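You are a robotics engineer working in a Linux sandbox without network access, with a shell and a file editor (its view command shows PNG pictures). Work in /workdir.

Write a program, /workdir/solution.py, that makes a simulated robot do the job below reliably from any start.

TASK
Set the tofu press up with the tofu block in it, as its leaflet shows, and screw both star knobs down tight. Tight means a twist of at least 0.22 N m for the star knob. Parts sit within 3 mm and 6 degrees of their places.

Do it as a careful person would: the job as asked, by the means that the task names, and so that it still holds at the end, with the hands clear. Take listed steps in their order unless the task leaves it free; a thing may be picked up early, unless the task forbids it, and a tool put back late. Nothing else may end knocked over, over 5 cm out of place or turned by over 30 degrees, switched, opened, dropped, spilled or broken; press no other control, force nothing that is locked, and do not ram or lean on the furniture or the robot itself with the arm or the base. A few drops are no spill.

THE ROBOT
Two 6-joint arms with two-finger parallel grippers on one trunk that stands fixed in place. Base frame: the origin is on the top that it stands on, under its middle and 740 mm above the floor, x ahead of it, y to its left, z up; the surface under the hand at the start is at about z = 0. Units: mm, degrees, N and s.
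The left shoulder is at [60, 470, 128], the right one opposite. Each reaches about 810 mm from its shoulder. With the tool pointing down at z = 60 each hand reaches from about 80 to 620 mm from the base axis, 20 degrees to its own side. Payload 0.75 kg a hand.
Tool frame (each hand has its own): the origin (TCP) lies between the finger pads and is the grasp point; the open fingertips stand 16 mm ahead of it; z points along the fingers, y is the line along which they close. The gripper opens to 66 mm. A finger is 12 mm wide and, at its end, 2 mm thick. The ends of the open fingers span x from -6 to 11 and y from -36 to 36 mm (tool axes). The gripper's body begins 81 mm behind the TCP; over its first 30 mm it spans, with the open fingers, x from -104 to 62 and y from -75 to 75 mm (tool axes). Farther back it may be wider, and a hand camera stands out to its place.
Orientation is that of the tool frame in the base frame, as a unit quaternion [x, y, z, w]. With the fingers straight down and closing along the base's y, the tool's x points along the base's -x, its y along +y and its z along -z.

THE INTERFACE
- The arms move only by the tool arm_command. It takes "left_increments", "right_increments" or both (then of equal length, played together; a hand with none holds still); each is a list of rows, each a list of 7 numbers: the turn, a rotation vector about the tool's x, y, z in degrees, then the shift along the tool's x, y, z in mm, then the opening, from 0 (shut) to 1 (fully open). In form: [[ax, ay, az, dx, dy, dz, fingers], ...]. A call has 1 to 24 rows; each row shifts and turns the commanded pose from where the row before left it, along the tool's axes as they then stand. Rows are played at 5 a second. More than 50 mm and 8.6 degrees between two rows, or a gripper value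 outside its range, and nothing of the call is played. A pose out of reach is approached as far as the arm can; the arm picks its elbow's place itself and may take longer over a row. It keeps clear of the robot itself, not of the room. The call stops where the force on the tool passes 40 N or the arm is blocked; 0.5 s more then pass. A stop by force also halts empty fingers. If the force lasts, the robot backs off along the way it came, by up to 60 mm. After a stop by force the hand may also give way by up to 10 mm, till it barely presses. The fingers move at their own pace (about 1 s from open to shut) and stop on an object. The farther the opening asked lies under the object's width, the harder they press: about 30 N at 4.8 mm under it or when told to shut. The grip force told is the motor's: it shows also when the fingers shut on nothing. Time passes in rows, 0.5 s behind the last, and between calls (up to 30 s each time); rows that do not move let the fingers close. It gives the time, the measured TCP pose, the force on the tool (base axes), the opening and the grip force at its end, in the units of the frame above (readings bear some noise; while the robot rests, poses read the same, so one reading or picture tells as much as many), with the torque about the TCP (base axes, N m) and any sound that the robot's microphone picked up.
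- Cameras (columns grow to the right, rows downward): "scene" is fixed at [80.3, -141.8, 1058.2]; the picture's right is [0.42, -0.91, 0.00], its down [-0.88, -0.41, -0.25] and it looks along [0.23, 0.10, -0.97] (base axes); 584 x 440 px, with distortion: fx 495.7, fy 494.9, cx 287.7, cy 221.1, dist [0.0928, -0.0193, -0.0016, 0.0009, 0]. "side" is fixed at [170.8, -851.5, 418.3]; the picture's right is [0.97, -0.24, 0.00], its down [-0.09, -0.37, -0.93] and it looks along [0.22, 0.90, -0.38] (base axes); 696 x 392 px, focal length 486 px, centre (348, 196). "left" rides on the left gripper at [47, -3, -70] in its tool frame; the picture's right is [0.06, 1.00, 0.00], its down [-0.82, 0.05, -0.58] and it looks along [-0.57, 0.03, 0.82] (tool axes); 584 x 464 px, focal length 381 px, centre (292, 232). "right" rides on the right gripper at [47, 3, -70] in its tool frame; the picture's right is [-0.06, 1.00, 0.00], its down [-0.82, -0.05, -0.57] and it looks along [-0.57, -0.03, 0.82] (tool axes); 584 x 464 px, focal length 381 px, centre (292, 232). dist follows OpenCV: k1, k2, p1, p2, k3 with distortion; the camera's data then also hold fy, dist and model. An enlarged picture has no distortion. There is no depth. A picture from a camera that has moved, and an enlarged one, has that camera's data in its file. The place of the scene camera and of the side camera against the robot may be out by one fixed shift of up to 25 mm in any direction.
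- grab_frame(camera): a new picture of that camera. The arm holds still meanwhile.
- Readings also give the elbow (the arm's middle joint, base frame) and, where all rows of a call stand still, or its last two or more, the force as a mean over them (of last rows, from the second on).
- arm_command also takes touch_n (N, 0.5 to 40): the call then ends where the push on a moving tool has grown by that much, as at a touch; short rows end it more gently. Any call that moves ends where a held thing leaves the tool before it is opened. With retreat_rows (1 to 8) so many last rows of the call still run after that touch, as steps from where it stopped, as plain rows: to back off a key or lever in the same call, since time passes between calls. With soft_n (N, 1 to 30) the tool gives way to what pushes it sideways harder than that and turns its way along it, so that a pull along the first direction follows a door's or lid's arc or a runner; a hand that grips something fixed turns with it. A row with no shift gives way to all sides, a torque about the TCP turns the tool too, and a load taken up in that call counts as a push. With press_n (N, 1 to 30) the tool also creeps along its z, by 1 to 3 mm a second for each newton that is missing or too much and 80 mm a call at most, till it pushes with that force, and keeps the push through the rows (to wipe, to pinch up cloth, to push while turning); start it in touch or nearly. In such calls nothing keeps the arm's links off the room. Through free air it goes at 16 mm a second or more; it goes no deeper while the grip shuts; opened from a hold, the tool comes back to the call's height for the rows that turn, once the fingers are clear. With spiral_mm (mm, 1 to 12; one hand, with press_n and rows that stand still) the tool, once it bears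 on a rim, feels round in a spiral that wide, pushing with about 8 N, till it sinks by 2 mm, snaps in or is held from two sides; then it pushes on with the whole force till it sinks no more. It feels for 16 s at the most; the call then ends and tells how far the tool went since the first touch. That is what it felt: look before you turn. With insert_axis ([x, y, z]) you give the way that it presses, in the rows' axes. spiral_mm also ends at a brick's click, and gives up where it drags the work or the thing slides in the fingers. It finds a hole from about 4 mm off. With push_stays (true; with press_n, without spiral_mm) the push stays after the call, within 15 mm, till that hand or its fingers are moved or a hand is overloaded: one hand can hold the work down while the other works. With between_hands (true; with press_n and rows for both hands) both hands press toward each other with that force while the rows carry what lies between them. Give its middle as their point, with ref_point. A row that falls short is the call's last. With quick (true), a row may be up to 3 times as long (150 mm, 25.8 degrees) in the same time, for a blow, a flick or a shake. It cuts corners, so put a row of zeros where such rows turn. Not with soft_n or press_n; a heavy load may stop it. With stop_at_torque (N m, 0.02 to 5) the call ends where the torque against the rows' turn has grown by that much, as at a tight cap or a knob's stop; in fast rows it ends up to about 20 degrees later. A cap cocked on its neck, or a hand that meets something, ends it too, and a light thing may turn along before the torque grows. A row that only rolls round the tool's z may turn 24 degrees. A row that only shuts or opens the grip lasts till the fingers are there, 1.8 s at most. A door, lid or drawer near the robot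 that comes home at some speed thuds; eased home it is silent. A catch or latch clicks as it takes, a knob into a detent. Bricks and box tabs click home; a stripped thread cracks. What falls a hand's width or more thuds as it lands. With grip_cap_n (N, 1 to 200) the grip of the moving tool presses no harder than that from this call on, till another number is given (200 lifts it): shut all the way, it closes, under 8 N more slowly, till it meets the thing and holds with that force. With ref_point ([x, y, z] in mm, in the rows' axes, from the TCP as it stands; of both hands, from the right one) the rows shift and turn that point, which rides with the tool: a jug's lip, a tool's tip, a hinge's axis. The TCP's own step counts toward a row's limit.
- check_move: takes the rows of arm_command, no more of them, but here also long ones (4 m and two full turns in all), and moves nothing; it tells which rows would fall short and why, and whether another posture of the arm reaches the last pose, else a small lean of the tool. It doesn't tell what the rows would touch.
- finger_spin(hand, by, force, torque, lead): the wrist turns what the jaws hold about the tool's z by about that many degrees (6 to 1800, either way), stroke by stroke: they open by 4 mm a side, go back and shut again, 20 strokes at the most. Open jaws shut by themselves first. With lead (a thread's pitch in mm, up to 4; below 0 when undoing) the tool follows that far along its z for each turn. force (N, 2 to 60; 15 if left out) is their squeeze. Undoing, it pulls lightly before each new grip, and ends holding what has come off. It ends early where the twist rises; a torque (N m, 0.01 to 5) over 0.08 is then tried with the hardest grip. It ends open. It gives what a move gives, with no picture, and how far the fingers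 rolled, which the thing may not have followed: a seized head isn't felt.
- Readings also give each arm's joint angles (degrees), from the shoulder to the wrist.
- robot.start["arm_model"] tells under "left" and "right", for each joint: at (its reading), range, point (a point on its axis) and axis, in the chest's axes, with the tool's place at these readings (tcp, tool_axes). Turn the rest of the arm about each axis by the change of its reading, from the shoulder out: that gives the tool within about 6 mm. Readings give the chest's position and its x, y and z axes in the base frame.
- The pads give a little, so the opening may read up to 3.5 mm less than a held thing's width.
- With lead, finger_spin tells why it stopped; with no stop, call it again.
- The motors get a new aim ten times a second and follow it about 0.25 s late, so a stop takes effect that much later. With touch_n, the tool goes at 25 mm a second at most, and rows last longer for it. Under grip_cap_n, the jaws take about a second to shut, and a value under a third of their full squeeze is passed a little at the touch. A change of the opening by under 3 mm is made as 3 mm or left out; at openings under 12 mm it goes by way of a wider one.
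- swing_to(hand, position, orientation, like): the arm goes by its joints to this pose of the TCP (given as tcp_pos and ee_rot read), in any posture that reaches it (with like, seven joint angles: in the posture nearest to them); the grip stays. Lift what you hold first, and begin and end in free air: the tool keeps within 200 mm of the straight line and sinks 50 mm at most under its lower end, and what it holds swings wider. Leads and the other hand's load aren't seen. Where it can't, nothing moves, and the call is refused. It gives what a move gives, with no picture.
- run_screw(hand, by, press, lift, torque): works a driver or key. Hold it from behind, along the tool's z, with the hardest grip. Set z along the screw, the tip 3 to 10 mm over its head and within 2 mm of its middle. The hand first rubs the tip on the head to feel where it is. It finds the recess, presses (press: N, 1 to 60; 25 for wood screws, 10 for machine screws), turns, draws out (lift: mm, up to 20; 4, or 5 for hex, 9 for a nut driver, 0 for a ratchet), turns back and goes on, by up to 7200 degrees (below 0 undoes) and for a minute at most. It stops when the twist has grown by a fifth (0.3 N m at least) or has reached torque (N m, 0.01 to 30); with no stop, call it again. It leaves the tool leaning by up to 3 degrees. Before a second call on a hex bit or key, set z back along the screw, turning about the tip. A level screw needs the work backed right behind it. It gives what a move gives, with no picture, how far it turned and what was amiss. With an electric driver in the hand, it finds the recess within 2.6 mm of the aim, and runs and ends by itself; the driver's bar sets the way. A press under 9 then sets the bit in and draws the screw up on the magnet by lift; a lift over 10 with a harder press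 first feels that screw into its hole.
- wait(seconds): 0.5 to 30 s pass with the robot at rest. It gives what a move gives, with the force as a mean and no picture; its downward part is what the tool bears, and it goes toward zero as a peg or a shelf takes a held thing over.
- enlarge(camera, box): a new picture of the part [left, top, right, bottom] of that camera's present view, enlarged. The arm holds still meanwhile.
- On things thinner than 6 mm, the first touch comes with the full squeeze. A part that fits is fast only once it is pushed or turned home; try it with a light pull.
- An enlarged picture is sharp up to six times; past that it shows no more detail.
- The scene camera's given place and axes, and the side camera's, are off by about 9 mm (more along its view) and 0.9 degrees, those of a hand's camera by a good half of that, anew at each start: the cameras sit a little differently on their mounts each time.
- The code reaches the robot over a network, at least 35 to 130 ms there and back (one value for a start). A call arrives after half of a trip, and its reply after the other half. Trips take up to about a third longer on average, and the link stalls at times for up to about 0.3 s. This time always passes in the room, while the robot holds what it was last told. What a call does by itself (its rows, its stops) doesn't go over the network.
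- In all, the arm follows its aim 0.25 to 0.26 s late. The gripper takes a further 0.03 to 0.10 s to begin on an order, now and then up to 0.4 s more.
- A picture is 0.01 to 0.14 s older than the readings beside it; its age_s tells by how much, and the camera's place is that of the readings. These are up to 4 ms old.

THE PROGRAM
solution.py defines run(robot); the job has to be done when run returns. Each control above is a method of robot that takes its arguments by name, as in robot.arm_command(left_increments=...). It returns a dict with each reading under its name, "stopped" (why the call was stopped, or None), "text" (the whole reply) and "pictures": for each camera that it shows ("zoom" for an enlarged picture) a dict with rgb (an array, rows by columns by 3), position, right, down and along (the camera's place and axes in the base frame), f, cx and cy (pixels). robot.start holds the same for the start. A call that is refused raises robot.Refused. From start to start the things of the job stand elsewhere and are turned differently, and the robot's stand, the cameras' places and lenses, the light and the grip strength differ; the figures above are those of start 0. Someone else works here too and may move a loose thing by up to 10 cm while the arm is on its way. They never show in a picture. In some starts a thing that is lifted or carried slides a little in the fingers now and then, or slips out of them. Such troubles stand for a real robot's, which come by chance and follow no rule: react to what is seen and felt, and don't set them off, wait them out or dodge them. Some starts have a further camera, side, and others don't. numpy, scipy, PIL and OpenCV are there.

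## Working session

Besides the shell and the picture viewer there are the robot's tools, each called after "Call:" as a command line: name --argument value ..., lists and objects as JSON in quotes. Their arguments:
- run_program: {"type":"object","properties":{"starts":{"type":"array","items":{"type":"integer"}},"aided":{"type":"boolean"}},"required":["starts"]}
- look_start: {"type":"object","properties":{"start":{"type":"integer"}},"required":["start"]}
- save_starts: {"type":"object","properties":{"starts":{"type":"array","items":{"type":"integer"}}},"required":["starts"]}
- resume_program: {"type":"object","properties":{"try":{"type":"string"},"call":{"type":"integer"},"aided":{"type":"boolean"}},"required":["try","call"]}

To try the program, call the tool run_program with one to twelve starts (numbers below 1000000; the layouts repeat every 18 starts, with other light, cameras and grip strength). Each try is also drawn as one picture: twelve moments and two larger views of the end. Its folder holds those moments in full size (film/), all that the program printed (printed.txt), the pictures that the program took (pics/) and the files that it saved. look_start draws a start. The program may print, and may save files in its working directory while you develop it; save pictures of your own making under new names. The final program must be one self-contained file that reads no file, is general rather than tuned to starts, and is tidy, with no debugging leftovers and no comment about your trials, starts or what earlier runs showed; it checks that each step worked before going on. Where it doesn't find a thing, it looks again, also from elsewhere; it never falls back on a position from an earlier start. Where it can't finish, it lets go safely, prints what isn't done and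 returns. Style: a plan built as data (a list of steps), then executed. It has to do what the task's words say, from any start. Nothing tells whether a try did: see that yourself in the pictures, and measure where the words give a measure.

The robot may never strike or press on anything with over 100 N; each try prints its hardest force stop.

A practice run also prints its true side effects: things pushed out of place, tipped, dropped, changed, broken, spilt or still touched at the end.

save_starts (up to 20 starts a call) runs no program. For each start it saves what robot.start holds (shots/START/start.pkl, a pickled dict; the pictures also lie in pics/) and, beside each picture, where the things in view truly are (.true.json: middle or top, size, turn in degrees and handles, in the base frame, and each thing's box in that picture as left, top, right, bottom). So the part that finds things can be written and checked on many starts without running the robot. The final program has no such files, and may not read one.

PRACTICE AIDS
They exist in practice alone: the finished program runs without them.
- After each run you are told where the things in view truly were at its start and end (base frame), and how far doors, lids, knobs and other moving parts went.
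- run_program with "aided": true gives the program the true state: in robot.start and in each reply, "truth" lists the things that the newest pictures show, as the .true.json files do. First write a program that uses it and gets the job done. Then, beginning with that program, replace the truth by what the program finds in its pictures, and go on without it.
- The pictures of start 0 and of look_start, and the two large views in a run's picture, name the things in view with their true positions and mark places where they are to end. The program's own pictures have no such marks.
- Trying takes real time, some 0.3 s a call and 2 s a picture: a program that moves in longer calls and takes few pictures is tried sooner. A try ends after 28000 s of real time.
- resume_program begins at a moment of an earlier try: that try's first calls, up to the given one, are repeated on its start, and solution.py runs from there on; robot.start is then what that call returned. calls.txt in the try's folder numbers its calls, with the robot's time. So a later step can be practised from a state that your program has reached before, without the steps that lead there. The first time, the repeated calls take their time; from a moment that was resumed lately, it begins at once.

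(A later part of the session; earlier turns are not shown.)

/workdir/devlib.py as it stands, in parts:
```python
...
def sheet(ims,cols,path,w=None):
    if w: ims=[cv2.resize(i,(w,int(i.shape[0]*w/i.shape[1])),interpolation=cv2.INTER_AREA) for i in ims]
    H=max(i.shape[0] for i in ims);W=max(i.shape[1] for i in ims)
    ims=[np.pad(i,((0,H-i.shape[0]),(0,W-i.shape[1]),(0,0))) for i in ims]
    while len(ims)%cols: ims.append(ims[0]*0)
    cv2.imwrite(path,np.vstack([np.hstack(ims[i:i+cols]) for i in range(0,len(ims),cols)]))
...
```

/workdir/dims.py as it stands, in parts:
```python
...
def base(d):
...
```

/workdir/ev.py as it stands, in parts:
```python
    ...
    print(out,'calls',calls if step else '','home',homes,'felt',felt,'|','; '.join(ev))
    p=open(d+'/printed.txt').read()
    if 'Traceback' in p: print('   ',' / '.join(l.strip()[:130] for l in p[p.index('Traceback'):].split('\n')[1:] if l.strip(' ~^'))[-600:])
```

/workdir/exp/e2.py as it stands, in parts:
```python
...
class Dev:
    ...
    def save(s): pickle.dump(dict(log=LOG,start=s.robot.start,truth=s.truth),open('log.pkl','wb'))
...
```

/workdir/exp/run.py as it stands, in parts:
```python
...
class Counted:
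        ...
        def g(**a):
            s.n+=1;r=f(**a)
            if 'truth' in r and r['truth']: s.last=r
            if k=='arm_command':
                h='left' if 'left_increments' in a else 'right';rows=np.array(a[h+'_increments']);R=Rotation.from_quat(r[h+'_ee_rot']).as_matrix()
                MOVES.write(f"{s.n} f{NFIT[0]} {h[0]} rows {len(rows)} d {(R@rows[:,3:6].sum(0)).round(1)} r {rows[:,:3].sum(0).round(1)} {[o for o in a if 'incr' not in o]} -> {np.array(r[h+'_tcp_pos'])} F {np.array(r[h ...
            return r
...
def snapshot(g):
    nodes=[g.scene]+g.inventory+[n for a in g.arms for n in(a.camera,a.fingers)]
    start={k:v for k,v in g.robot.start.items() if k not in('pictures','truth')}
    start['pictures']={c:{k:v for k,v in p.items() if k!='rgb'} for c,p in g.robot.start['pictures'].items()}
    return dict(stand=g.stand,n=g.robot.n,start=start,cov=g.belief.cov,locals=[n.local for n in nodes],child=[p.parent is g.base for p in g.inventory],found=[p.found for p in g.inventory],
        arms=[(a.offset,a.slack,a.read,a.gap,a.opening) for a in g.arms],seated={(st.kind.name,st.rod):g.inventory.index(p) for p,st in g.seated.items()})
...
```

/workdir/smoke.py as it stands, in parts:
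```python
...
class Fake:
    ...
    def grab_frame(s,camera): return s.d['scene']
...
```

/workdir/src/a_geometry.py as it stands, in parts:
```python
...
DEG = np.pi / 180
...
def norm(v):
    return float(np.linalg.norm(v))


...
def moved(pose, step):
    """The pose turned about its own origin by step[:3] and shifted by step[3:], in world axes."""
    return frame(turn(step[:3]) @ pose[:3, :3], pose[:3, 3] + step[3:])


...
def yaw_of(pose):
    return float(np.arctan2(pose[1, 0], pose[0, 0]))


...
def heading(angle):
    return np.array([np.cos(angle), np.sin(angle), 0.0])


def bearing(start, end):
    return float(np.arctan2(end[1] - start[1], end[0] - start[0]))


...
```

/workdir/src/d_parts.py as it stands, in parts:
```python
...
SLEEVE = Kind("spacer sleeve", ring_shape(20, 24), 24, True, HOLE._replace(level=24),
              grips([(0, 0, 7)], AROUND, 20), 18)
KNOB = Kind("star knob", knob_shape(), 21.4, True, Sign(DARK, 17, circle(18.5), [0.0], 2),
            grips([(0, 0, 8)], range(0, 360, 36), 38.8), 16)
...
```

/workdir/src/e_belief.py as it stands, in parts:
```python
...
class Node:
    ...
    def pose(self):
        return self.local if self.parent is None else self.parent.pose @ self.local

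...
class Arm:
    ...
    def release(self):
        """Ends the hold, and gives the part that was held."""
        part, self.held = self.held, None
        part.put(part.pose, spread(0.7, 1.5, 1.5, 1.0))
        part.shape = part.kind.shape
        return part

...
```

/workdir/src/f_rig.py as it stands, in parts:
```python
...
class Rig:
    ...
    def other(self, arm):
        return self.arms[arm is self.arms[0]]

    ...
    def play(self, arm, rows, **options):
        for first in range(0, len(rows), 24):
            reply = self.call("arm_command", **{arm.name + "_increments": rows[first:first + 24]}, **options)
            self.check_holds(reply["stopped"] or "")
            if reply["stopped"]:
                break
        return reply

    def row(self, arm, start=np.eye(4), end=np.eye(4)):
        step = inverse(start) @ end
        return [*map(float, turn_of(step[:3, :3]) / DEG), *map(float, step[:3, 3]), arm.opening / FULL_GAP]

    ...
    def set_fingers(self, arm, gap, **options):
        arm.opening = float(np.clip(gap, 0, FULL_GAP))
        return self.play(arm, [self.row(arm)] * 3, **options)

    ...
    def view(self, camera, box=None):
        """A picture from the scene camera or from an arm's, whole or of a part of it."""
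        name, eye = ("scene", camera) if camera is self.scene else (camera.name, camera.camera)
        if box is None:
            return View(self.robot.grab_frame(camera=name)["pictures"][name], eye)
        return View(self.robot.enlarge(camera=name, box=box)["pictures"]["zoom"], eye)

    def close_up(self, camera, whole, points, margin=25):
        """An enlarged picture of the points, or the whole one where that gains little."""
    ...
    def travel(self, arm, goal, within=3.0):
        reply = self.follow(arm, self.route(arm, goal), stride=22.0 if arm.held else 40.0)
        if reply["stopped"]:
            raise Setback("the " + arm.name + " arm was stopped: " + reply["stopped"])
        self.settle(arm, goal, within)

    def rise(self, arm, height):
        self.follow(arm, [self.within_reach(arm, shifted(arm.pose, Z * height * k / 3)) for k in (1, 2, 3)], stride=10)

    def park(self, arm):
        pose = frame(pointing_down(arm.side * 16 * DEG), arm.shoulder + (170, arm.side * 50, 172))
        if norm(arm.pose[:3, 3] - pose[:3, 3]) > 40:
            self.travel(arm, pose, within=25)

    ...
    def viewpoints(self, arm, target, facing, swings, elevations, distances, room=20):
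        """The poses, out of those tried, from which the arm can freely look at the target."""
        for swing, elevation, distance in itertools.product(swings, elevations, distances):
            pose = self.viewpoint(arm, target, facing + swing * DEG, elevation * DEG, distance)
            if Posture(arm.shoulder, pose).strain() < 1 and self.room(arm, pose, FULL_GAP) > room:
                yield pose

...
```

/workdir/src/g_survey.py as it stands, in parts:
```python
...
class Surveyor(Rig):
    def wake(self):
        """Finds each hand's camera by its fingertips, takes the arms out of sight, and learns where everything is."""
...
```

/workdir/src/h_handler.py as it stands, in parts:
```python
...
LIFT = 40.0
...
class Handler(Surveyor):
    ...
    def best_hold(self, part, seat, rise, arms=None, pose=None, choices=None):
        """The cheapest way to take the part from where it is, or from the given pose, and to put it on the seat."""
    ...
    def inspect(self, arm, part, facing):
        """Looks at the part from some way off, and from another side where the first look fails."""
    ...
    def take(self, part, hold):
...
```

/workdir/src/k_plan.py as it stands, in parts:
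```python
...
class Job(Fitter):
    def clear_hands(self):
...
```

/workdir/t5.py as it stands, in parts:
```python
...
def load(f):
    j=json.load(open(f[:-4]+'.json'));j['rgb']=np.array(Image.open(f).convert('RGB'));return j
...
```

View /workdir/tmp/m146.png

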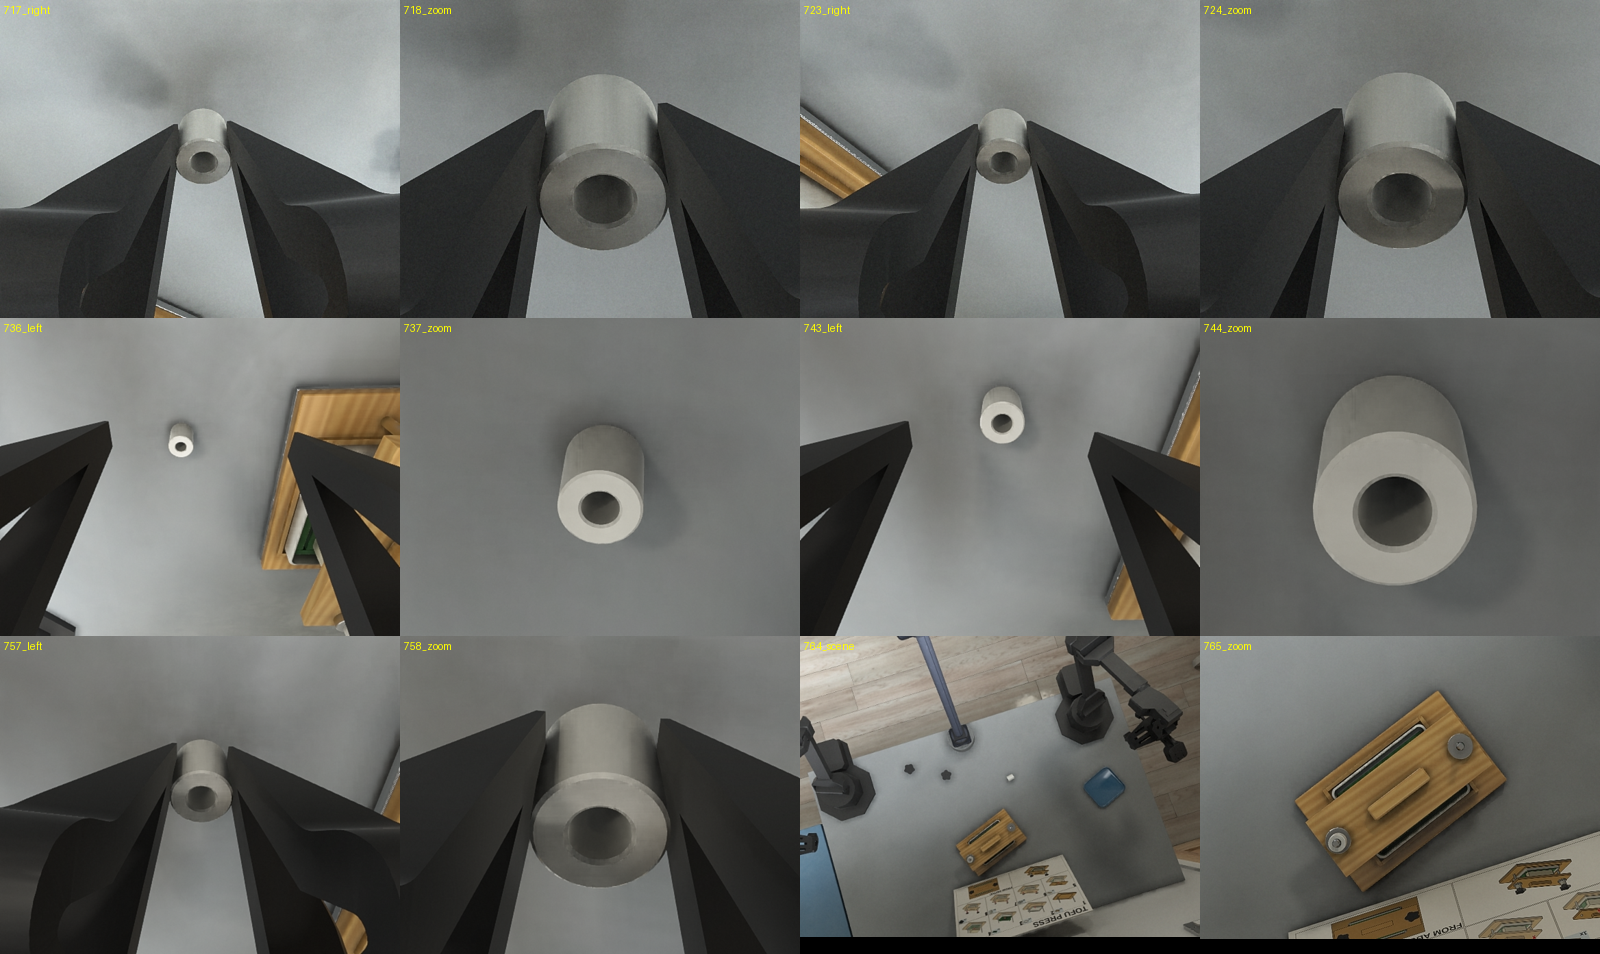

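```bash
cd /workdir; for r in 05 06 07; do grep -H "slipped" runs/${r}*/printed.txt | sed 's/runs\///; s/\/printed.txt//' | cut -c1-140; done | awk '!s[$1 $NF $(NF-6) $(NF-5)]++' | head -70; cat mk.py; cat devlib.py | head -150
```

```text
055_start57:Setback: the steel collar slipped out of the fingers
055_start58:Setback: the pressing board slipped out of the fingers
059_start63:Setback: the pressing board slipped out of the fingers
064_start80:Setback: the tofu block slipped out of the fingers
064_start82:Setback: the draining grid slipped out of the fingers
068_start82:Setback: the draining grid slipped out of the fingers
069_start83:Setback: the steel collar slipped out of the fingers
069_start84:Setback: the pressing board slipped out of the fingers
069_start87:Setback: the drip pan slipped out of the fingers
073_start101:Setback: the draining grid slipped out of the fingers
073_start101:Setback: the tofu block slipped out of the fingers
075_start108:Setback: the pressing board slipped out of the fingers
077_start136:Setback: the pressing board slipped out of the fingers
"""mk.py [run_dir step] [extra files]: builds the dev program, resuming from a saved state if given."""
import sys,subprocess,base64,zlib,pickle
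a=sys.argv[1:];extra=[x for x in a if x.endswith('.py')];a=[x for x in a if x not in extra]
subprocess.run(['python3','build.py','exp/dev.py','exp/run.py']+extra,check=True)
import textwrap
k=open('src/k_plan.py').read();k=textwrap.dedent(k[k.index('    def carry_out'):k.index('    def give_up')])
s=open('solution.py').read().replace('CARRY=None','CARRY=%r'%k);open('solution.py','w').write(s)
if a:
    raw=open(f'runs/{a[0]}/state{a[1]}.pkl','rb').read()
    s=open('solution.py').read().replace('RESUME=None','RESUME=%r'%base64.b64encode(zlib.compress(raw)).decode());open('solution.py','w').write(s)
    print('resume try',a[0],'call',pickle.loads(raw)[1]['n'])
import pickle,glob,sys,json,time
import numpy as np,cv2
np.set_printoptions(precision=2,suppress=True,linewidth=170)
for f in sorted(glob.glob('/workdir/src/*.py')): exec(compile(open(f).read(),f,'exec'))
def draw(view,bodies,others=(),scale=1,within=1.5):
    im=(view.rgb*view.tint).clip(0,255).astype(np.uint8)[:,:,::-1].copy()
    im=cv2.resize(im,None,fx=scale,fy=scale,interpolation=cv2.INTER_CUBIC)
    for b in bodies:
        o=Outline(view,b,[x for x in list(others)+list(bodies) if x is not b])
        if not len(o): continue
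        for p,a in zip(o.pixels,o.agreement(within)):
            cv2.circle(im,tuple(int(round(((v+.5)*scale-.5)*16)) for v in p),14,(255,60,0) if a else (0,0,255),-1,cv2.LINE_AA,4)
    return im
def sheet(ims,cols,path,w=None):
    if w: ims=[cv2.resize(i,(w,int(i.shape[0]*w/i.shape[1])),interpolation=cv2.INTER_AREA) for i in ims]
    H=max(i.shape[0] for i in ims);W=max(i.shape[1] for i in ims)
    ims=[np.pad(i,((0,H-i.shape[0]),(0,W-i.shape[1]),(0,0))) for i in ims]
    while len(ims)%cols: ims.append(ims[0]*0)
    cv2.imwrite(path,np.vstack([np.hstack(ims[i:i+cols]) for i in range(0,len(ims),cols)]))
def tool_of(r,h): return frame(Rotation.from_quat(r[h+'_ee_rot']).as_matrix(),r[h+'_tcp_pos'])
def truth_pose(t): return flat(t['centre'][0],t['centre'][1],t['yaw']*DEG,t['foot_top_z'][0])
```

```bash
cd /workdir; cat exp/dev.py exp/run.py build.py final.py ed.py; ls exp; cat shots/*/pics/000_scene.true.json 2>/dev/null | head -c 1500
```

```text
import time,pickle,sys
np.set_printoptions(precision=2,suppress=True,linewidth=170)
def draw(view,bodies,others=(),within=1.5):
    im=(view.rgb*view.tint).clip(0,255).astype(np.uint8)[:,:,::-1].copy()
    for b in bodies:
        o=Outline(view,b,others)
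        if not len(o): continue
        for p,a in zip(o.pixels,o.agreement(within)):
            cv2.circle(im,tuple(int(round(v*16)) for v in p),14,(255,60,0) if a else (0,0,255),-1,cv2.LINE_AA,4)
    return im
NFIT=[0];LOGF=open("fits.txt","w")
def trace(self,part,view,fit,good):
    s=step_between(fit.expected,fit.pose);NFIT[0]+=1
    cam=view.eye.parent.name if view.eye.parent else 'scene'
    LOGF.write(f"fit{NFIT[0]:03d} {cam} {part.name} {'ok' if good else 'BAD'} sh {fit.share:.2f} n {fit.count} sur {fit.surprise:.1f} rot {s[:3]/DEG} pos {s[3:]}{true_of(self,part,fit)}\n");LOGF.flush()
    cv2.imwrite(f'fit{NFIT[0]:03d}.jpg',draw(view,[Body(part.shape,fit.pose)],self.screens(part,view.eye)),[cv2.IMWRITE_JPEG_QUALITY,80])
Rig.trace=trace
def note(self,*w):
    print(*w);LOGF.write('# '+' '.join(map(str,w))+'\n');LOGF.flush()
Rig.note=note

def true_of(g,part,fit):
    r=getattr(g.robot,'last',None)
    if not r or part is g.leaflet: return ''
    t=r['truth'];t=t['things'] if isinstance(t,dict) else t
    c=apply(fit.pose,Z*part.kind.height/2)
    t=[x for x in t if x['name']=={'base':'press base'}.get(part.name,part.name)]
    if not t: return ''
    x=min(t,key=lambda x:norm(c-x['centre']))
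    return f" TRUE-est {(x['centre']-c).round()} tilt {x.get('tilt')}"+(f" {x['size']}" if part.kind is TOFU else '')

def heights(self):
    r=getattr(self.robot,'last',None)
    if not r: return ''
    t=r['truth'];t=t['things'] if isinstance(t,dict) else t
    return ' '.join(x['name'].split()[-1][:3]+'%d'%x['foot_top_z'][0] for x in t if x['name'].split()[-1] in('board','sleeve','knob'))
Rig.heights=heights
import json,traceback,base64,zlib,os
NAMES={'base':'press base','leaflet':'tofu press leaflet'}
RESUME=None
MOVES=open("moves.txt","w")
def rel(r):
    if not r: return ''
    t=r['truth'];t=t['things'] if isinstance(t,dict) else t
    return ' '.join(x['name'].split()[-1][:3]+'%d,%d,%d'%tuple(x['centre'])+('/%d'%x['yaw'] if x['name']=='press base' else '') for x in t if x['name'] in('press base','drip pan','draining grid','tofu block','pressing board'))
class Counted:
    def __init__(s,robot,n=0): s.robot=robot;s.n=n;s.start=robot.start;s.Refused=robot.Refused;s.last=None
    def __getattr__(s,k):
        f=getattr(s.robot,k)
        def g(**a):
            s.n+=1;r=f(**a)
            if 'truth' in r and r['truth']: s.last=r
            if k=='arm_command':
                h='left' if 'left_increments' in a else 'right';rows=np.array(a[h+'_increments']);R=Rotation.from_quat(r[h+'_ee_rot']).as_matrix()
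                MOVES.write(f"{s.n} f{NFIT[0]} {h[0]} rows {len(rows)} d {(R@rows[:,3:6].sum(0)).round(1)} r {rows[:,:3].sum(0).round(1)} {[o for o in a if 'incr' not in o]} -> {np.array(r[h+'_tcp_pos'])} F {np.array(r[h+'_contact_force'])} gap {r[h+'_finger_gap']} j {np.array(r[h+'_joint angles']).round()} {r['stopped'] or ''} {r.get('sound') or ''} | {rel(s.last)}\n");MOVES.flush()
            return r
        return g
def snapshot(g):
    nodes=[g.scene]+g.inventory+[n for a in g.arms for n in(a.camera,a.fingers)]
    start={k:v for k,v in g.robot.start.items() if k not in('pictures','truth')}
    start['pictures']={c:{k:v for k,v in p.items() if k!='rgb'} for c,p in g.robot.start['pictures'].items()}
    return dict(stand=g.stand,n=g.robot.n,start=start,cov=g.belief.cov,locals=[n.local for n in nodes],child=[p.parent is g.base for p in g.inventory],found=[p.found for p in g.inventory],
        arms=[(a.offset,a.slack,a.read,a.gap,a.opening) for a in g.arms],seated={(st.kind.name,st.rod):g.inventory.index(p) for p,st in g.seated.items()})
def restore(robot,d):
    r=Counted(robot,d['n']);r.start=d['start'];g=Job(r)
    nodes=[g.scene]+g.inventory+[n for a in g.arms for n in(a.camera,a.fingers)]
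    for n,l in zip(nodes,d['locals']): n.local=l
    for p,c,f in zip(g.inventory,d['child'],d['found']): p.parent=g.base if c else None;p.found=f
    for a,v in zip(g.arms,d['arms']): a.offset,a.slack,a.read,a.gap,a.opening=v;a.correct(0,0)
    g.belief.cov=d['cov'];g.seated={g.inventory[i]:next(st for st in PLAN if st.kind and (st.kind.name,st.rod)==k) for k,i in d['seated'].items()}
    g.stand=d.get('stand',g.base.pose)
    g.call('wait',seconds=0.5)
    return g
def carry_from(g,first):
    import inspect
    src=CARRY.replace('at, setbacks, trouble, shaken = 0,','at, setbacks, trouble, shaken = %d,'%first)
    ns=dict(globals());exec(src,ns)
    return ns['carry_out'](g,PLAN)
CARRY=None
def run(robot):
    first=0
    if RESUME: first,d=pickle.loads(zlib.decompress(base64.b64decode(RESUME)));g=restore(robot,d);first+='v2' not in d
    else: g=Job(Counted(robot))
    try:
        def mark(at,step,shaken):
            i=[st.words for st in PLAN].index(step.words)
            if not shaken:
                pickle.dump((i,dict(snapshot(g),v2=1)),open(f'state{i}.pkl','wb'))
                g.note('==',i,step.words,'call',g.robot.n,'cpu',round(time.process_time()))
        g.mark=mark
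        undone,trouble=carry_from(g,first)
        if undone: g.note('GAVE UP');g.give_up()
        else: g.note('DONE')
    except Exception: traceback.print_exc(file=sys.stdout,limit=-3)
    g.robot.grab_frame(camera='scene');json.dump(g.robot.last and g.robot.last['truth'],open('end.json','w'));print(' '*2500)
import glob,sys
src=''.join(open(f).read() for f in sorted(glob.glob('/workdir/src/*.py')))
for f in sys.argv[1:]: src+='\n\n'+open(f).read()
open('/workdir/solution.py','w').write(src)
compile(src,'s','exec')
"""Builds the clean solution.py: the sources without the development notes."""
import ast,glob,re
src=''.join(open(f).read() for f in sorted(glob.glob('/workdir/src/*.py')))
drop=set()
for n in ast.walk(ast.parse(src)):
    if isinstance(n,ast.Expr) and isinstance(n.value,ast.Call) and isinstance(n.value.func,ast.Attribute) and n.value.func.attr in('note','trace','mark'):
        drop|=set(range(n.lineno-1,n.end_lineno))
src='\n'.join(l for i,l in enumerate(src.split('\n')) if i not in drop)
src=re.sub(r'\n{4,}','\n\n\n',src)
src=re.sub(r'([^\n])\n(# -{20,})',r'\1\n\n\n\2',src)
compile(src,'s','exec');open('/workdir/solution.py','w').write(src)
print(len(src.split('\n')),'lines')
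def sub(f,a,b,n=1):
    f='/workdir/src/'+f if '/' not in f else f
    s=open(f).read();assert a in s,(f,a[:80]);open(f,'w').write(s.replace(a,b,n))
def cut(f,start,end,new):
    f='/workdir/src/'+f if '/' not in f else f
    s=open(f).read();i=s.index(start);j=s.index(end,i+1) if end else len(s);open(f,'w').write(s[:i]+new+s[j:])
back.py
base0.py
common.py
dev.py
e1.py
e2.py
e3.py
e4.py
e5.py
e6.py
e7.py
e8.py
e9.py
once.py
only.py
p.py
p3.py
p4.py
probe52.py
run.py
t13.py
t13b.py
t_band.py
t_flip.py
t_fric.py
t_knob.py
t_reach.py
t_rigid.py
t_settle.py
t_side.py
t_tofu.py
t_tofu2.py
t_tofu3.py
{"time_s": 0.0, "things": [{"name": "press base", "centre": [406.0, 10.0, 66.0], "size": [224.0, 140.0, 133.0], "yaw": -83.0, "tilt": 0, "foot_top_z": [0.0, 133.0], "box": [235, 150, 348, 239]}, {"name": "drip pan", "centre": [366.0, 241.0, 11.0], "size": [140.0, 104.0, 22.0], "yaw": -105.0, "tilt": 0, "foot_top_z": [0.0, 22.0], "box": [150, 131, 221, 173]}, {"name": "draining grid", "centre": [153.0, 69.0, 19.0], "size": [128.0, 88.0, 38.0], "yaw": -53.0, "tilt": 0, "foot_top_z": [0.0, 38.0], "box": [180, 260, 248, 313]}, {"name": "tofu block", "centre": [410.0, 428.0, 25.0], "size": [98.0, 56.0, 42.0], "yaw": -78.0, "tilt": 0, "foot_top_z": [4.0, 46.0], "box": [95, 95, 150, 134]}, {"name": "pressing board", "centre": [441.0, -236.0, 17.0], "size": [216.0, 80.0, 34.0], "yaw": -85.0, "tilt": 0, "foot_top_z": [0.0, 34.0], "box": [347, 193, 418, 236]}, {"name": "steel collar", "centre": [252.0, -123.0, 4.0], "size": [30.0, 29.0, 8.0], "yaw": 68.0, "tilt": 0, "foot_top_z": [0.0, 8.0], "box": [309, 276, 324, 290]}, {"name": "spacer sleeve", "centre": [647.0, -235.0, 12.0], "size": [20.0, 19.0, 24.0], "yaw": -127.0, "tilt": 0, "foot_top_z": [0.0, 24.0], "box": [429, 139, 441, 152]}, {"name":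 "steel collar", "centre": [179.0, -302.0, 4.0], "size": [30.0, 29.0, 8.0], "yaw": -48.0, "tilt": 0, "foot_top_z": [0.0, 8.0], "box": [374, 344, 390, 361]}, {"name": "spacer sleeve", "centre": [275.0, -51.0, 12.0], "size": [20.0, 19.0, 24.0], "yaw": -139.0, "tilt": 0, "foot_top_z": [0.0, 24.0],
```

```bash
cd /workdir; cp -r src old/src_079; cat > exp/t_drop.py <<'E'
def things(g):
    r=g.robot.grab_frame(camera='scene');t=r['truth'];return t['things'] if isinstance(t,dict) else t
def carry_from(g,first):
    g.wake();rnd=np.random.default_rng(int(abs(g.base.pose[0,3])*10))
    for part in [p for p in g.parts if p.kind in (KNOB,SLEEVE)]:
        try:
            hold=g.best_hold(part,part.pose,LIFT);arm=hold.arm
            if not arm: continue
            g.park(g.other(arm));g.inspect(arm,part,yaw_of(part.pose)+hold.grip.facing)
            hold=g.best_hold(part,part.pose,LIFT,arms=[arm]);at=part.pose[:3,3].copy();g.take(part,hold)
            h=rnd.uniform(10,120);g.rise(arm,h)
            way=heading(rnd.uniform(0,7))*18;tilt=heading(rnd.uniform(0,7))*rnd.uniform(0,3)*DEG
            arm.release();part.found=False;rows=[]
            for k in range(4):
                arm.opening=min(66,arm.gap+12) if k>0 else 0
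                rows.append(g.row(arm,arm.read,moved(arm.read,np.r_[tilt,way*(1 if k<3 else 0)])))
            g.play(arm,rows);g.set_fingers(arm,66);g.park(arm)
            x=min([x for x in things(g) if x['name']==part.name],key=lambda x:norm(at-x['centre']))
            print(part.name,'h',round(h+40),'from',at.round(),'->',x['centre'],x['tilt'],x['size'],x['foot_top_z'])
        except Setback as e: print('setback',e);g.clear_hands()
    pickle.dump((1,dict(snapshot(g),v2=1)),open('state1.pkl','wb'))
    return [],None
E
python3 mk.py exp/t_drop.py
```

```text
(no output)
```

Call:
run_program --starts '[1,2,3,4,5,6]' --aided true

```text
start 1: the program ran to its end; ended at 162 s after 138 calls; force stops 0; side effects: none; picture: runs/080_start1/film.png
truly, at the start (base frame, mm): press base middle [393.0, -30.0, 66.0], turned 100.0 degrees; drip pan middle [151.0, 35.0, 11.0], turned -79.0 degrees; draining grid middle [286.0, 256.0, 19.0], turned -64.0 degrees; tofu block middle [447.0, 409.0, 25.0], turned -65.0 degrees; pressing board middle [454.0, -301.0, 17.0], turned 92.0 degrees; steel collar middle [267.0, -81.0, 4.0], turned -26.0 degrees; spacer sleeve middle [246.0, 53.0, 12.0], turned 87.0 degrees; steel collar middle [372.0, -348.0, 4.0], turned 158.0 degrees; spacer sleeve middle [96.0, -200.0, 12.0], turned -141.0 degrees; star knob middle [189.0, -349.0, 11.0], turned -107.0 degrees; star knob middle [348.0, -231.0, 11.0], turned -116.0 degrees; tofu press leaflet middle [609.0, 53.0, 133.0], turned -92.0 degrees; tofu dish middle [447.0, 409.0, 5.0], turned -65.0 degrees
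truly, at the end (base frame, mm): press base middle [393.0, -30.0, 66.0], turned 100.0 degrees; drip pan middle [151.0, 35.0, 11.0], turned -79.0 degrees; draining grid middle [286.0, 256.0, 19.0], turned -64.0 degrees; tofu block middle [447.0, 409.0, 25.0], turned -65.0 degrees; pressing board middle [454.0, -301.0, 17.0], turned 92.0 degrees; steel collar middle [267.0, -81.0, 4.0], turned -26.0 degrees; spacer sleeve middle [258.0, 44.0, 12.0], turned 96.0 degrees; steel collar middle [372.0, -348.0, 4.0], turned 158.0 degrees; spacer sleeve middle [92.0, -192.0, 12.0], turned -135.0 degrees; star knob middle [168.0, -292.0, 11.0], turned 155.0 degrees; star knob middle [285.0, -248.0, 11.0], turned -119.0 degrees; tofu dish middle [447.0, 409.0, 5.0], turned -65.0 degrees; salt pot middle [307.0, -790.0, 21.0], turned -90.0 degrees; juice glass middle [397.0, -790.0, 43.0], turned -90.0 degrees

start 2: the program ran to its end; ended at 150 s after 136 calls; force stops 0; side effects: none; picture: runs/080_start2/film.png
truly, at the start (base frame, mm): press base middle [406.0, -10.0, 66.0], turned -70.0 degrees; drip pan middle [427.0, 209.0, 11.0], turned 16.0 degrees; draining grid middle [210.0, 263.0, 19.0], turned -44.0 degrees; tofu block middle [341.0, 453.0, 25.0], turned -67.0 degrees; pressing board middle [421.0, -331.0, 17.0], turned -7.0 degrees; steel collar middle [178.0, 84.0, 4.0], turned 143.0 degrees; spacer sleeve middle [222.0, -177.0, 12.0], turned -22.0 degrees; steel collar middle [246.0, -29.0, 4.0], turned 5.0 degrees; spacer sleeve middle [287.0, -180.0, 12.0], turned 23.0 degrees; star knob middle [53.0, -219.0, 11.0], turned -8.0 degrees; star knob middle [117.0, -95.0, 11.0], turned 94.0 degrees; tofu press leaflet middle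 [626.0, 15.0, 133.0], turned -90.0 degrees; tofu dish middle [341.0, 453.0, 5.0], turned -67.0 degrees
truly, at the end (base frame, mm): press base middle [406.0, -10.0, 66.0], turned -70.0 degrees; drip pan middle [427.0, 209.0, 11.0], turned 16.0 degrees; draining grid middle [210.0, 263.0, 19.0], turned -44.0 degrees; tofu block middle [341.0, 453.0, 25.0], turned -67.0 degrees; pressing board middle [421.0, -331.0, 17.0], turned -7.0 degrees; steel collar middle [178.0, 84.0, 4.0], turned 143.0 degrees; spacer sleeve middle [204.0, -185.0, 12.0], turned -12.0 degrees; steel collar middle [246.0, -29.0, 4.0], turned 5.0 degrees; spacer sleeve middle [290.0, -298.0, 10.0], turned -14.0 degrees; star knob middle [67.0, -224.0, 11.0], turned -7.0 degrees; star knob middle [48.0, -99.0, 11.0], turned 89.0 degrees; tofu dish middle [341.0, 453.0, 5.0], turned -67.0 degrees; salt pot middle [307.0, -790.0, 21.0], turned -90.0 degrees; juice glass middle [397.0, -790.0, 43.0], turned -90.0 degrees

start 3: the program ran to its end; ended at 167 s after 142 calls; force stops 0; side effects: none; picture: runs/080_start3/film.png
truly, at the start (base frame, mm): press base middle [314.0, 2.0, 66.0], turned 84.0 degrees; drip pan middle [442.0, 417.0, 11.0], turned -71.0 degrees; draining grid middle [190.0, 292.0, 19.0], turned 24.0 degrees; tofu block middle [255.0, 448.0, 25.0], turned -83.0 degrees; pressing board middle [485.0, -304.0, 17.0], turned 69.0 degrees; steel collar middle [132.0, -119.0, 4.0], turned 142.0 degrees; spacer sleeve middle [314.0, -337.0, 12.0], turned -124.0 degrees; steel collar middle [79.0, 24.0, 4.0], turned -110.0 degrees; spacer sleeve middle [445.0, -64.0, 12.0], turned -142.0 degrees; star knob middle [147.0, -212.0, 11.0], turned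 -5.0 degrees; star knob middle [79.0, -261.0, 11.0], turned 135.0 degrees; tofu press leaflet middle [577.0, 61.0, 133.0], turned -89.0 degrees
truly, at the end (base frame, mm): press base middle [314.0, 2.0, 66.0], turned 84.0 degrees; drip pan middle [442.0, 417.0, 11.0], turned -71.0 degrees; draining grid middle [190.0, 292.0, 19.0], turned 24.0 degrees; tofu block middle [255.0, 448.0, 25.0], turned -83.0 degrees; pressing board middle [485.0, -304.0, 17.0], turned 69.0 degrees; steel collar middle [132.0, -119.0, 4.0], turned 142.0 degrees; spacer sleeve middle [323.0, -359.0, 12.0], turned -106.0 degrees; steel collar middle [79.0, 24.0, 4.0], turned -110.0 degrees; spacer sleeve middle [454.0, -57.0, 12.0], turned -141.0 degrees; star knob middle [78.0, -165.0, 11.0], turned -8.0 degrees; star knob middle [82.0, -250.0, 11.0], turned 135.0 degrees; tofu dish middle [255.0, 448.0, 5.0], turned -83.0 degrees; salt pot middle [257.0, -740.0, 21.0], turned -90.0 degrees; juice glass middle [347.0, -740.0, 43.0], turned -90.0 degrees; pepper shaker middle [187.0, -840.0, 31.0], turned -90.0 degrees; oil cruet middle [367.0, -840.0, 46.0], turned -90.0 degrees

start 4: the program ran to its end; ended at 159 s after 148 calls; force stops 0; side effects: none; picture: runs/080_start4/film.png
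truly, at the start (base frame, mm): press base middle [397.0, -1.0, 66.0], turned 113.0 degrees; drip pan middle [337.0, 217.0, 11.0], turned -7.0 degrees; draining grid middle [153.0, 90.0, 19.0], turned -102.0 degrees; tofu block middle [267.0, 377.0, 25.0], turned -75.0 degrees; pressing board middle [451.0, -273.0, 17.0], turned -87.0 degrees; steel collar middle [300.0, -221.0, 4.0], turned -68.0 degrees; spacer sleeve middle [183.0, -407.0, 12.0], turned 8.0 degrees; steel collar middle [179.0, -39.0, 4.0], turned -53.0 degrees; spacer sleeve middle [156.0, -310.0, 12.0], turned -88.0 degrees; star knob middle [104.0, -117.0, 11.0], turned -85.0 degrees; star knob middle [351.0, -343.0, 11.0], turned 102.0 degrees; tofu dish middle [267.0, 377.0, 5.0], turned -75.0 degrees
truly, at the end (base frame, mm): press base middle [397.0, -1.0, 66.0], turned 113.0 degrees; drip pan middle [337.0, 217.0, 11.0], turned -7.0 degrees; draining grid middle [153.0, 90.0, 19.0], turned -102.0 degrees; tofu block middle [267.0, 377.0, 25.0], turned -75.0 degrees; pressing board middle [451.0, -273.0, 17.0], turned -87.0 degrees; steel collar middle [300.0, -221.0, 4.0], turned -68.0 degrees; spacer sleeve middle [219.0, -535.0, 12.0], turned 3.0 degrees; steel collar middle [179.0, -39.0, 4.0], turned -53.0 degrees; spacer sleeve middle [161.0, -305.0, 12.0], turned -84.0 degrees; star knob middle [112.0, -140.0, 14.0], turned -98.0 degrees; star knob middle [261.0, -379.0, 11.0], turned -17.0 degrees; tofu dish middle [267.0, 377.0, 5.0], turned -75.0 degrees; salt pot middle [307.0, -790.0, 21.0], turned -90.0 degrees; juice glass middle [397.0, -790.0, 43.0], turned -90.0 degrees

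start 5: the program ran to its end; ended at 153 s after 148 calls; force stops 0; side effects: none; picture: runs/080_start5/film.png
truly, at the start (base frame, mm): press base middle [404.0, -25.0, 66.0], turned 110.0 degrees; drip pan middle [390.0, 219.0, 11.0], turned -56.0 degrees; draining grid middle [152.0, 68.0, 19.0], turned 53.0 degrees; tofu block middle [251.0, 395.0, 25.0], turned -92.0 degrees; pressing board middle [544.0, -302.0, 17.0], turned -168.0 degrees; steel collar middle [282.0, -213.0, 4.0], turned -35.0 degrees; spacer sleeve middle [232.0, -147.0, 12.0], turned -4.0 degrees; steel collar middle [231.0, -61.0, 4.0], turned -114.0 degrees; spacer sleeve middle [393.0, -386.0, 12.0], turned 155.0 degrees; star knob middle [288.0, -327.0, 11.0], turned 100.0 degrees; star knob middle [363.0, -254.0, 11.0], turned -127.0 degrees; tofu dish middle [251.0, 395.0, 5.0], turned -92.0 degrees; light switch rocker middle [734.0, 450.0, 453.0], turned to 7.0 degrees (shut -7.0, open 7.0)
truly, at the end (base frame, mm): press base middle [404.0, -25.0, 66.0], turned 110.0 degrees; drip pan middle [390.0, 219.0, 11.0], turned -56.0 degrees; draining grid middle [152.0, 68.0, 19.0], turned 53.0 degrees; tofu block middle [251.0, 395.0, 25.0], turned -92.0 degrees; pressing board middle [544.0, -302.0, 17.0], turned -168.0 degrees; steel collar middle [282.0, -213.0, 4.0], turned -35.0 degrees; spacer sleeve middle [245.0, -148.0, 12.0], turned -32.0 degrees; steel collar middle [231.0, -61.0, 4.0], turned -114.0 degrees; spacer sleeve middle [325.0, -341.0, 10.0], turned -3.0 degrees; star knob middle [302.0, -317.0, 11.0], turned 100.0 degrees; star knob middle [426.0, -332.0, 11.0], turned -67.0 degrees; tofu dish middle [251.0, 395.0, 5.0],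 turned -92.0 degrees; salt pot middle [307.0, -790.0, 21.0], turned -90.0 degrees; juice glass middle [397.0, -790.0, 43.0], turned -90.0 degrees
truly, parts that move: light switch rocker turns from -7 (shut) to 7 (open) degrees: 7 at the start, 7 to 7 on the way, 7 at the end

start 6: the program ran to its end; ended at 162 s after 151 calls; force stops 0; side effects: none; picture: runs/080_start6/film.png
truly, at the start (base frame, mm): press base middle [297.0, -48.0, 66.0], turned -13.0 degrees; drip pan middle [397.0, 185.0, 11.0], turned -176.0 degrees; draining grid middle [200.0, 155.0, 19.0], turned -39.0 degrees; tofu block middle [339.0, 407.0, 25.0], turned -79.0 degrees; pressing board middle [427.0, -333.0, 17.0], turned -74.0 degrees; steel collar middle [530.0, -332.0, 4.0], turned -117.0 degrees; spacer sleeve middle [380.0, -169.0, 12.0], turned 85.0 degrees; steel collar middle [129.0, -114.0, 4.0], turned 4.0 degrees; spacer sleeve middle [188.0, -187.0, 12.0], turned -56.0 degrees; star knob middle [280.0, -272.0, 11.0], turned -69.0 degrees; star knob middle [217.0, -401.0, 11.0], turned -49.0 degrees; tofu press leaflet middle [620.0, 1.0, 133.0], turned -88.0 degrees
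truly, at the end (base frame, mm): press base middle [297.0, -48.0, 66.0], turned -13.0 degrees; drip pan middle [397.0, 185.0, 11.0], turned -176.0 degrees; draining grid middle [200.0, 155.0, 19.0], turned -39.0 degrees; tofu block middle [339.0, 407.0, 25.0], turned -79.0 degrees; pressing board middle [427.0, -333.0, 17.0], turned -74.0 degrees; steel collar middle [530.0, -332.0, 4.0], turned -117.0 degrees; spacer sleeve middle [389.0, -162.0, 12.0], turned 99.0 degrees; steel collar middle [129.0, -114.0, 4.0], turned 4.0 degrees; spacer sleeve middle [195.0, -174.0, 12.0], turned -32.0 degrees; star knob middle [239.0, -216.0, 11.0], turned 146.0 degrees; star knob middle [197.0, -519.0, 11.0], turned 63.0 degrees; tofu dish middle [339.0, 407.0, 5.0], turned -79.0 degrees; salt pot middle [307.0, -840.0, 21.0], turned -90.0 degrees; juice glass middle [397.0, -840.0, 43.0], turned -90.0 degrees
```

```bash
cd /workdir; grep -H -- "->\|setback" runs/080_*/printed.txt | sed 's/runs\/080_//; s/.printed.txt//'; cat > tmp/crop.py <<'E'
import json,glob,sys
from PIL import Image,ImageDraw
ims=[]
for r in sorted(glob.glob('runs/080_*')):
    t=json.load(open(r+'/end.json'));t=t['things'] if isinstance(t,dict) else t
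    p=sorted(glob.glob(r+'/pics/*scene.png'))[-1]
    for x in t:
        if x['name'] in('star knob','spacer sleeve'):
            b=x['box'];c=((b[0]+b[2])//2,(b[1]+b[3])//2)
            a=Image.open(p).convert('RGB').crop((c[0]-18,c[1]-18,c[0]+18,c[1]+18)).resize((150,150),Image.BICUBIC)
            ImageDraw.Draw(a).text((2,2),r[-1]+' '+str(x['tilt']),fill=(255,255,0));ims.append(a)
im=Image.new('RGB',(150*8,150*3))
for i,a in enumerate(ims): im.paste(a,(i%8*150,i//8*150))
im.save('tmp/c.png')
E
python3 tmp/crop.py
```

```text
start1:star knob h 134 from [ 198. -346.   -0.] -> [168.0, -292.0, 11.0] 180 [38.0, 37.0, 21.0] [0.0, 21.0]
start1:setback the star knob is not where it was
start1:spacer sleeve h 90 from [255.  55.   0.] -> [258.0, 44.0, 12.0] 0 [20.0, 19.0, 24.0] [0.0, 24.0]
start1:spacer sleeve h 90 from [ 106. -199.    0.] -> [92.0, -192.0, 12.0] 0 [20.0, 19.0, 24.0] [0.0, 24.0]
start2:setback the star knob is not where it was
start2:star knob h 52 from [  52. -221.   -0.] -> [67.0, -224.0, 11.0] 0 [38.0, 37.0, 21.0] [0.0, 21.0]
start2:spacer sleeve h 102 from [ 221. -180.    0.] -> [204.0, -185.0, 12.0] 0 [20.0, 19.0, 24.0] [0.0, 24.0]
start2:spacer sleeve h 89 from [ 286. -183.    0.] -> [204.0, -185.0, 12.0] 0 [20.0, 19.0, 24.0] [0.0, 24.0]
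start3:star knob h 92 from [  76. -259.   -0.] -> [82.0, -250.0, 11.0] 0 [38.0, 37.0, 21.0] [0.0, 21.0]
start3:setback the star knob is not where it was
start3:spacer sleeve h 139 from [ 312. -339.    0.] -> [323.0, -359.0, 12.0] 0 [20.0, 19.0, 24.0] [0.0, 24.0]
start3:spacer sleeve h 71 from [443. -66.   0.] -> [454.0, -57.0, 12.0] 0 [20.0, 19.0, 24.0] [0.0, 24.0]
start4:star knob h 70 from [ 101. -113.   -0.] -> [112.0, -140.0, 14.0] 57 [38.0, 37.0, 21.0] [-14.0, 42.0]
start4:star knob h 143 from [ 351. -339.    0.] -> [261.0, -379.0, 11.0] 180 [38.0, 37.0, 21.0] [0.0, 21.0]
start4:spacer sleeve h 150 from [ 153. -308.    0.] -> [161.0, -305.0, 12.0] 0 [20.0, 19.0, 24.0] [0.0, 24.0]
start4:spacer sleeve h 157 from [ 181. -405.    0.] -> [161.0, -305.0, 12.0] 0 [20.0, 19.0, 24.0] [0.0, 24.0]
start5:star knob h 140 from [ 363. -254.   -0.] -> [426.0, -332.0, 11.0] 2 [38.0, 37.0, 21.0] [0.0, 22.0]
start5:star knob h 109 from [ 289. -326.   -0.] -> [302.0, -317.0, 11.0] 0 [38.0, 37.0, 21.0] [0.0, 21.0]
start5:spacer sleeve h 148 from [ 233. -148.    0.] -> [245.0, -148.0, 12.0] 0 [20.0, 19.0, 24.0] [0.0, 24.0]
start5:spacer sleeve h 51 from [ 393. -387.    0.] -> [325.0, -341.0, 10.0] 90 [20.0, 19.0, 24.0] [-3.0, 22.0]
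start6:star knob h 74 from [ 283. -268.   -0.] -> [239.0, -216.0, 11.0] 180 [38.0, 37.0, 21.0] [0.0, 21.0]
start6:star knob h 97 from [ 221. -398.   -0.] -> [197.0, -519.0, 11.0] 180 [38.0, 37.0, 21.0] [0.0, 21.0]
start6:spacer sleeve h 131 from [ 189. -186.    0.] -> [195.0, -174.0, 12.0] 0 [20.0, 19.0, 24.0] [0.0, 24.0]
start6:spacer sleeve h 119 from [ 380. -164.    0.] -> [389.0, -162.0, 12.0] 0 [20.0, 19.0, 24.0] [0.0, 24.0]Traceback (most recent call last):
  File "/workdir/tmp/crop.py", line 9, in <module>
    b=x['box'];c=((b[0]+b[2])//2,(b[1]+b[3])//2)
      ~^^^^^^^
KeyError: 'box'
```

View /workdir/tmp/c.png

```text
The path /workdir/tmp/c.png does not exist. Please provide a valid path.
```

```bash
cd /workdir; cat > exp/t_lookfallen.py <<'E'
def things(g):
    r=g.robot.grab_frame(camera='scene');t=r['truth'];return t['things'] if isinstance(t,dict) else t
def carry_from(g,first):
    n=0
    for x in things(g):
        if x['name'] in('star knob','spacer sleeve') and x['tilt']>20:
            print(x);c=np.array(x['centre']);arm=g.arms[1];pts=c+np.array(list(itertools.product((-25,25),repeat=3)))
            g.park(arm)
            vs=[g.close_up(g.scene,g.view(g.scene),pts)]
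            for sw,el in((0,62),(70,45),(-70,45)):
                for pose in itertools.islice(g.viewpoints(arm,c,bearing(arm.shoulder,c),[sw,sw+20,sw-20],[el,el+15],(200,260)),1):
                    g.travel(arm,pose,within=12);vs.append(g.close_up(arm,g.view(arm),pts,5))
            for v in vs:
                cv2.imwrite(f'look{n}.png',(v.rgb*v.tint).clip(0,255).astype(np.uint8)[:,:,::-1]);n+=1
    return [],None
E
python3 mk.py 080_start4 1 exp/t_lookfallen.py
```

```text
resume try 080_start4 call 147
```

Call:
resume_program --try "080_start4" --call 147 --aided true

```text
start 4: the program ran to its end; ended at 193 s after 28 calls; force stops 0; side effects: none; picture: runs/081_start4/film.png
truly, at the start (base frame, mm): press base middle [397.0, -1.0, 66.0], turned 113.0 degrees; drip pan middle [337.0, 217.0, 11.0], turned -7.0 degrees; draining grid middle [153.0, 90.0, 19.0], turned -102.0 degrees; tofu block middle [267.0, 377.0, 25.0], turned -75.0 degrees; pressing board middle [451.0, -273.0, 17.0], turned -87.0 degrees; steel collar middle [300.0, -221.0, 4.0], turned -68.0 degrees; spacer sleeve middle [183.0, -407.0, 12.0], turned 8.0 degrees; steel collar middle [179.0, -39.0, 4.0], turned -53.0 degrees; spacer sleeve middle [156.0, -310.0, 12.0], turned -88.0 degrees; star knob middle [104.0, -117.0, 11.0], turned -85.0 degrees; star knob middle [351.0, -343.0, 11.0], turned 102.0 degrees; tofu dish middle [267.0, 377.0, 5.0], turned -75.0 degrees
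truly, at the end (base frame, mm): press base middle [397.0, -1.0, 66.0], turned 113.0 degrees; drip pan middle [337.0, 217.0, 11.0], turned -7.0 degrees; draining grid middle [153.0, 90.0, 19.0], turned -102.0 degrees; tofu block middle [267.0, 377.0, 25.0], turned -75.0 degrees; pressing board middle [451.0, -273.0, 17.0], turned -87.0 degrees; steel collar middle [300.0, -221.0, 4.0], turned -68.0 degrees; spacer sleeve middle [219.0, -535.0, 12.0], turned 3.0 degrees; steel collar middle [179.0, -39.0, 4.0], turned -53.0 degrees; spacer sleeve middle [161.0, -305.0, 12.0], turned -84.0 degrees; star knob middle [112.0, -140.0, 14.0], turned -98.0 degrees; star knob middle [261.0, -379.0, 11.0], turned -17.0 degrees; tofu dish middle [267.0, 377.0, 5.0], turned -75.0 degrees
```

```bash
cd /workdir; head -c 700 runs/081_start4/printed.txt; python3 -c "
from devlib import *
sheet([cv2.imread(f) for f in sorted(glob.glob('runs/081_start4/look*.png'))],4,'tmp/c.png',360)"
```

```text
{'name': 'star knob', 'centre': [112.0, -140.0, 14.0], 'size': [38.0, 37.0, 21.0], 'yaw': -98.0, 'tilt': 57, 'foot_top_z': [-14.0, 42.0]}
{'name': 'star knob', 'centre': [261.0, -379.0, 11.0], 'size': [38.0, 37.0, 21.0], 'yaw': -17.0, 'tilt': 180, 'foot_top_z': [0.0, 21.0]}
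DONE
                                                                                                                                                                                                                                                                                                                                                                                                                                    
```

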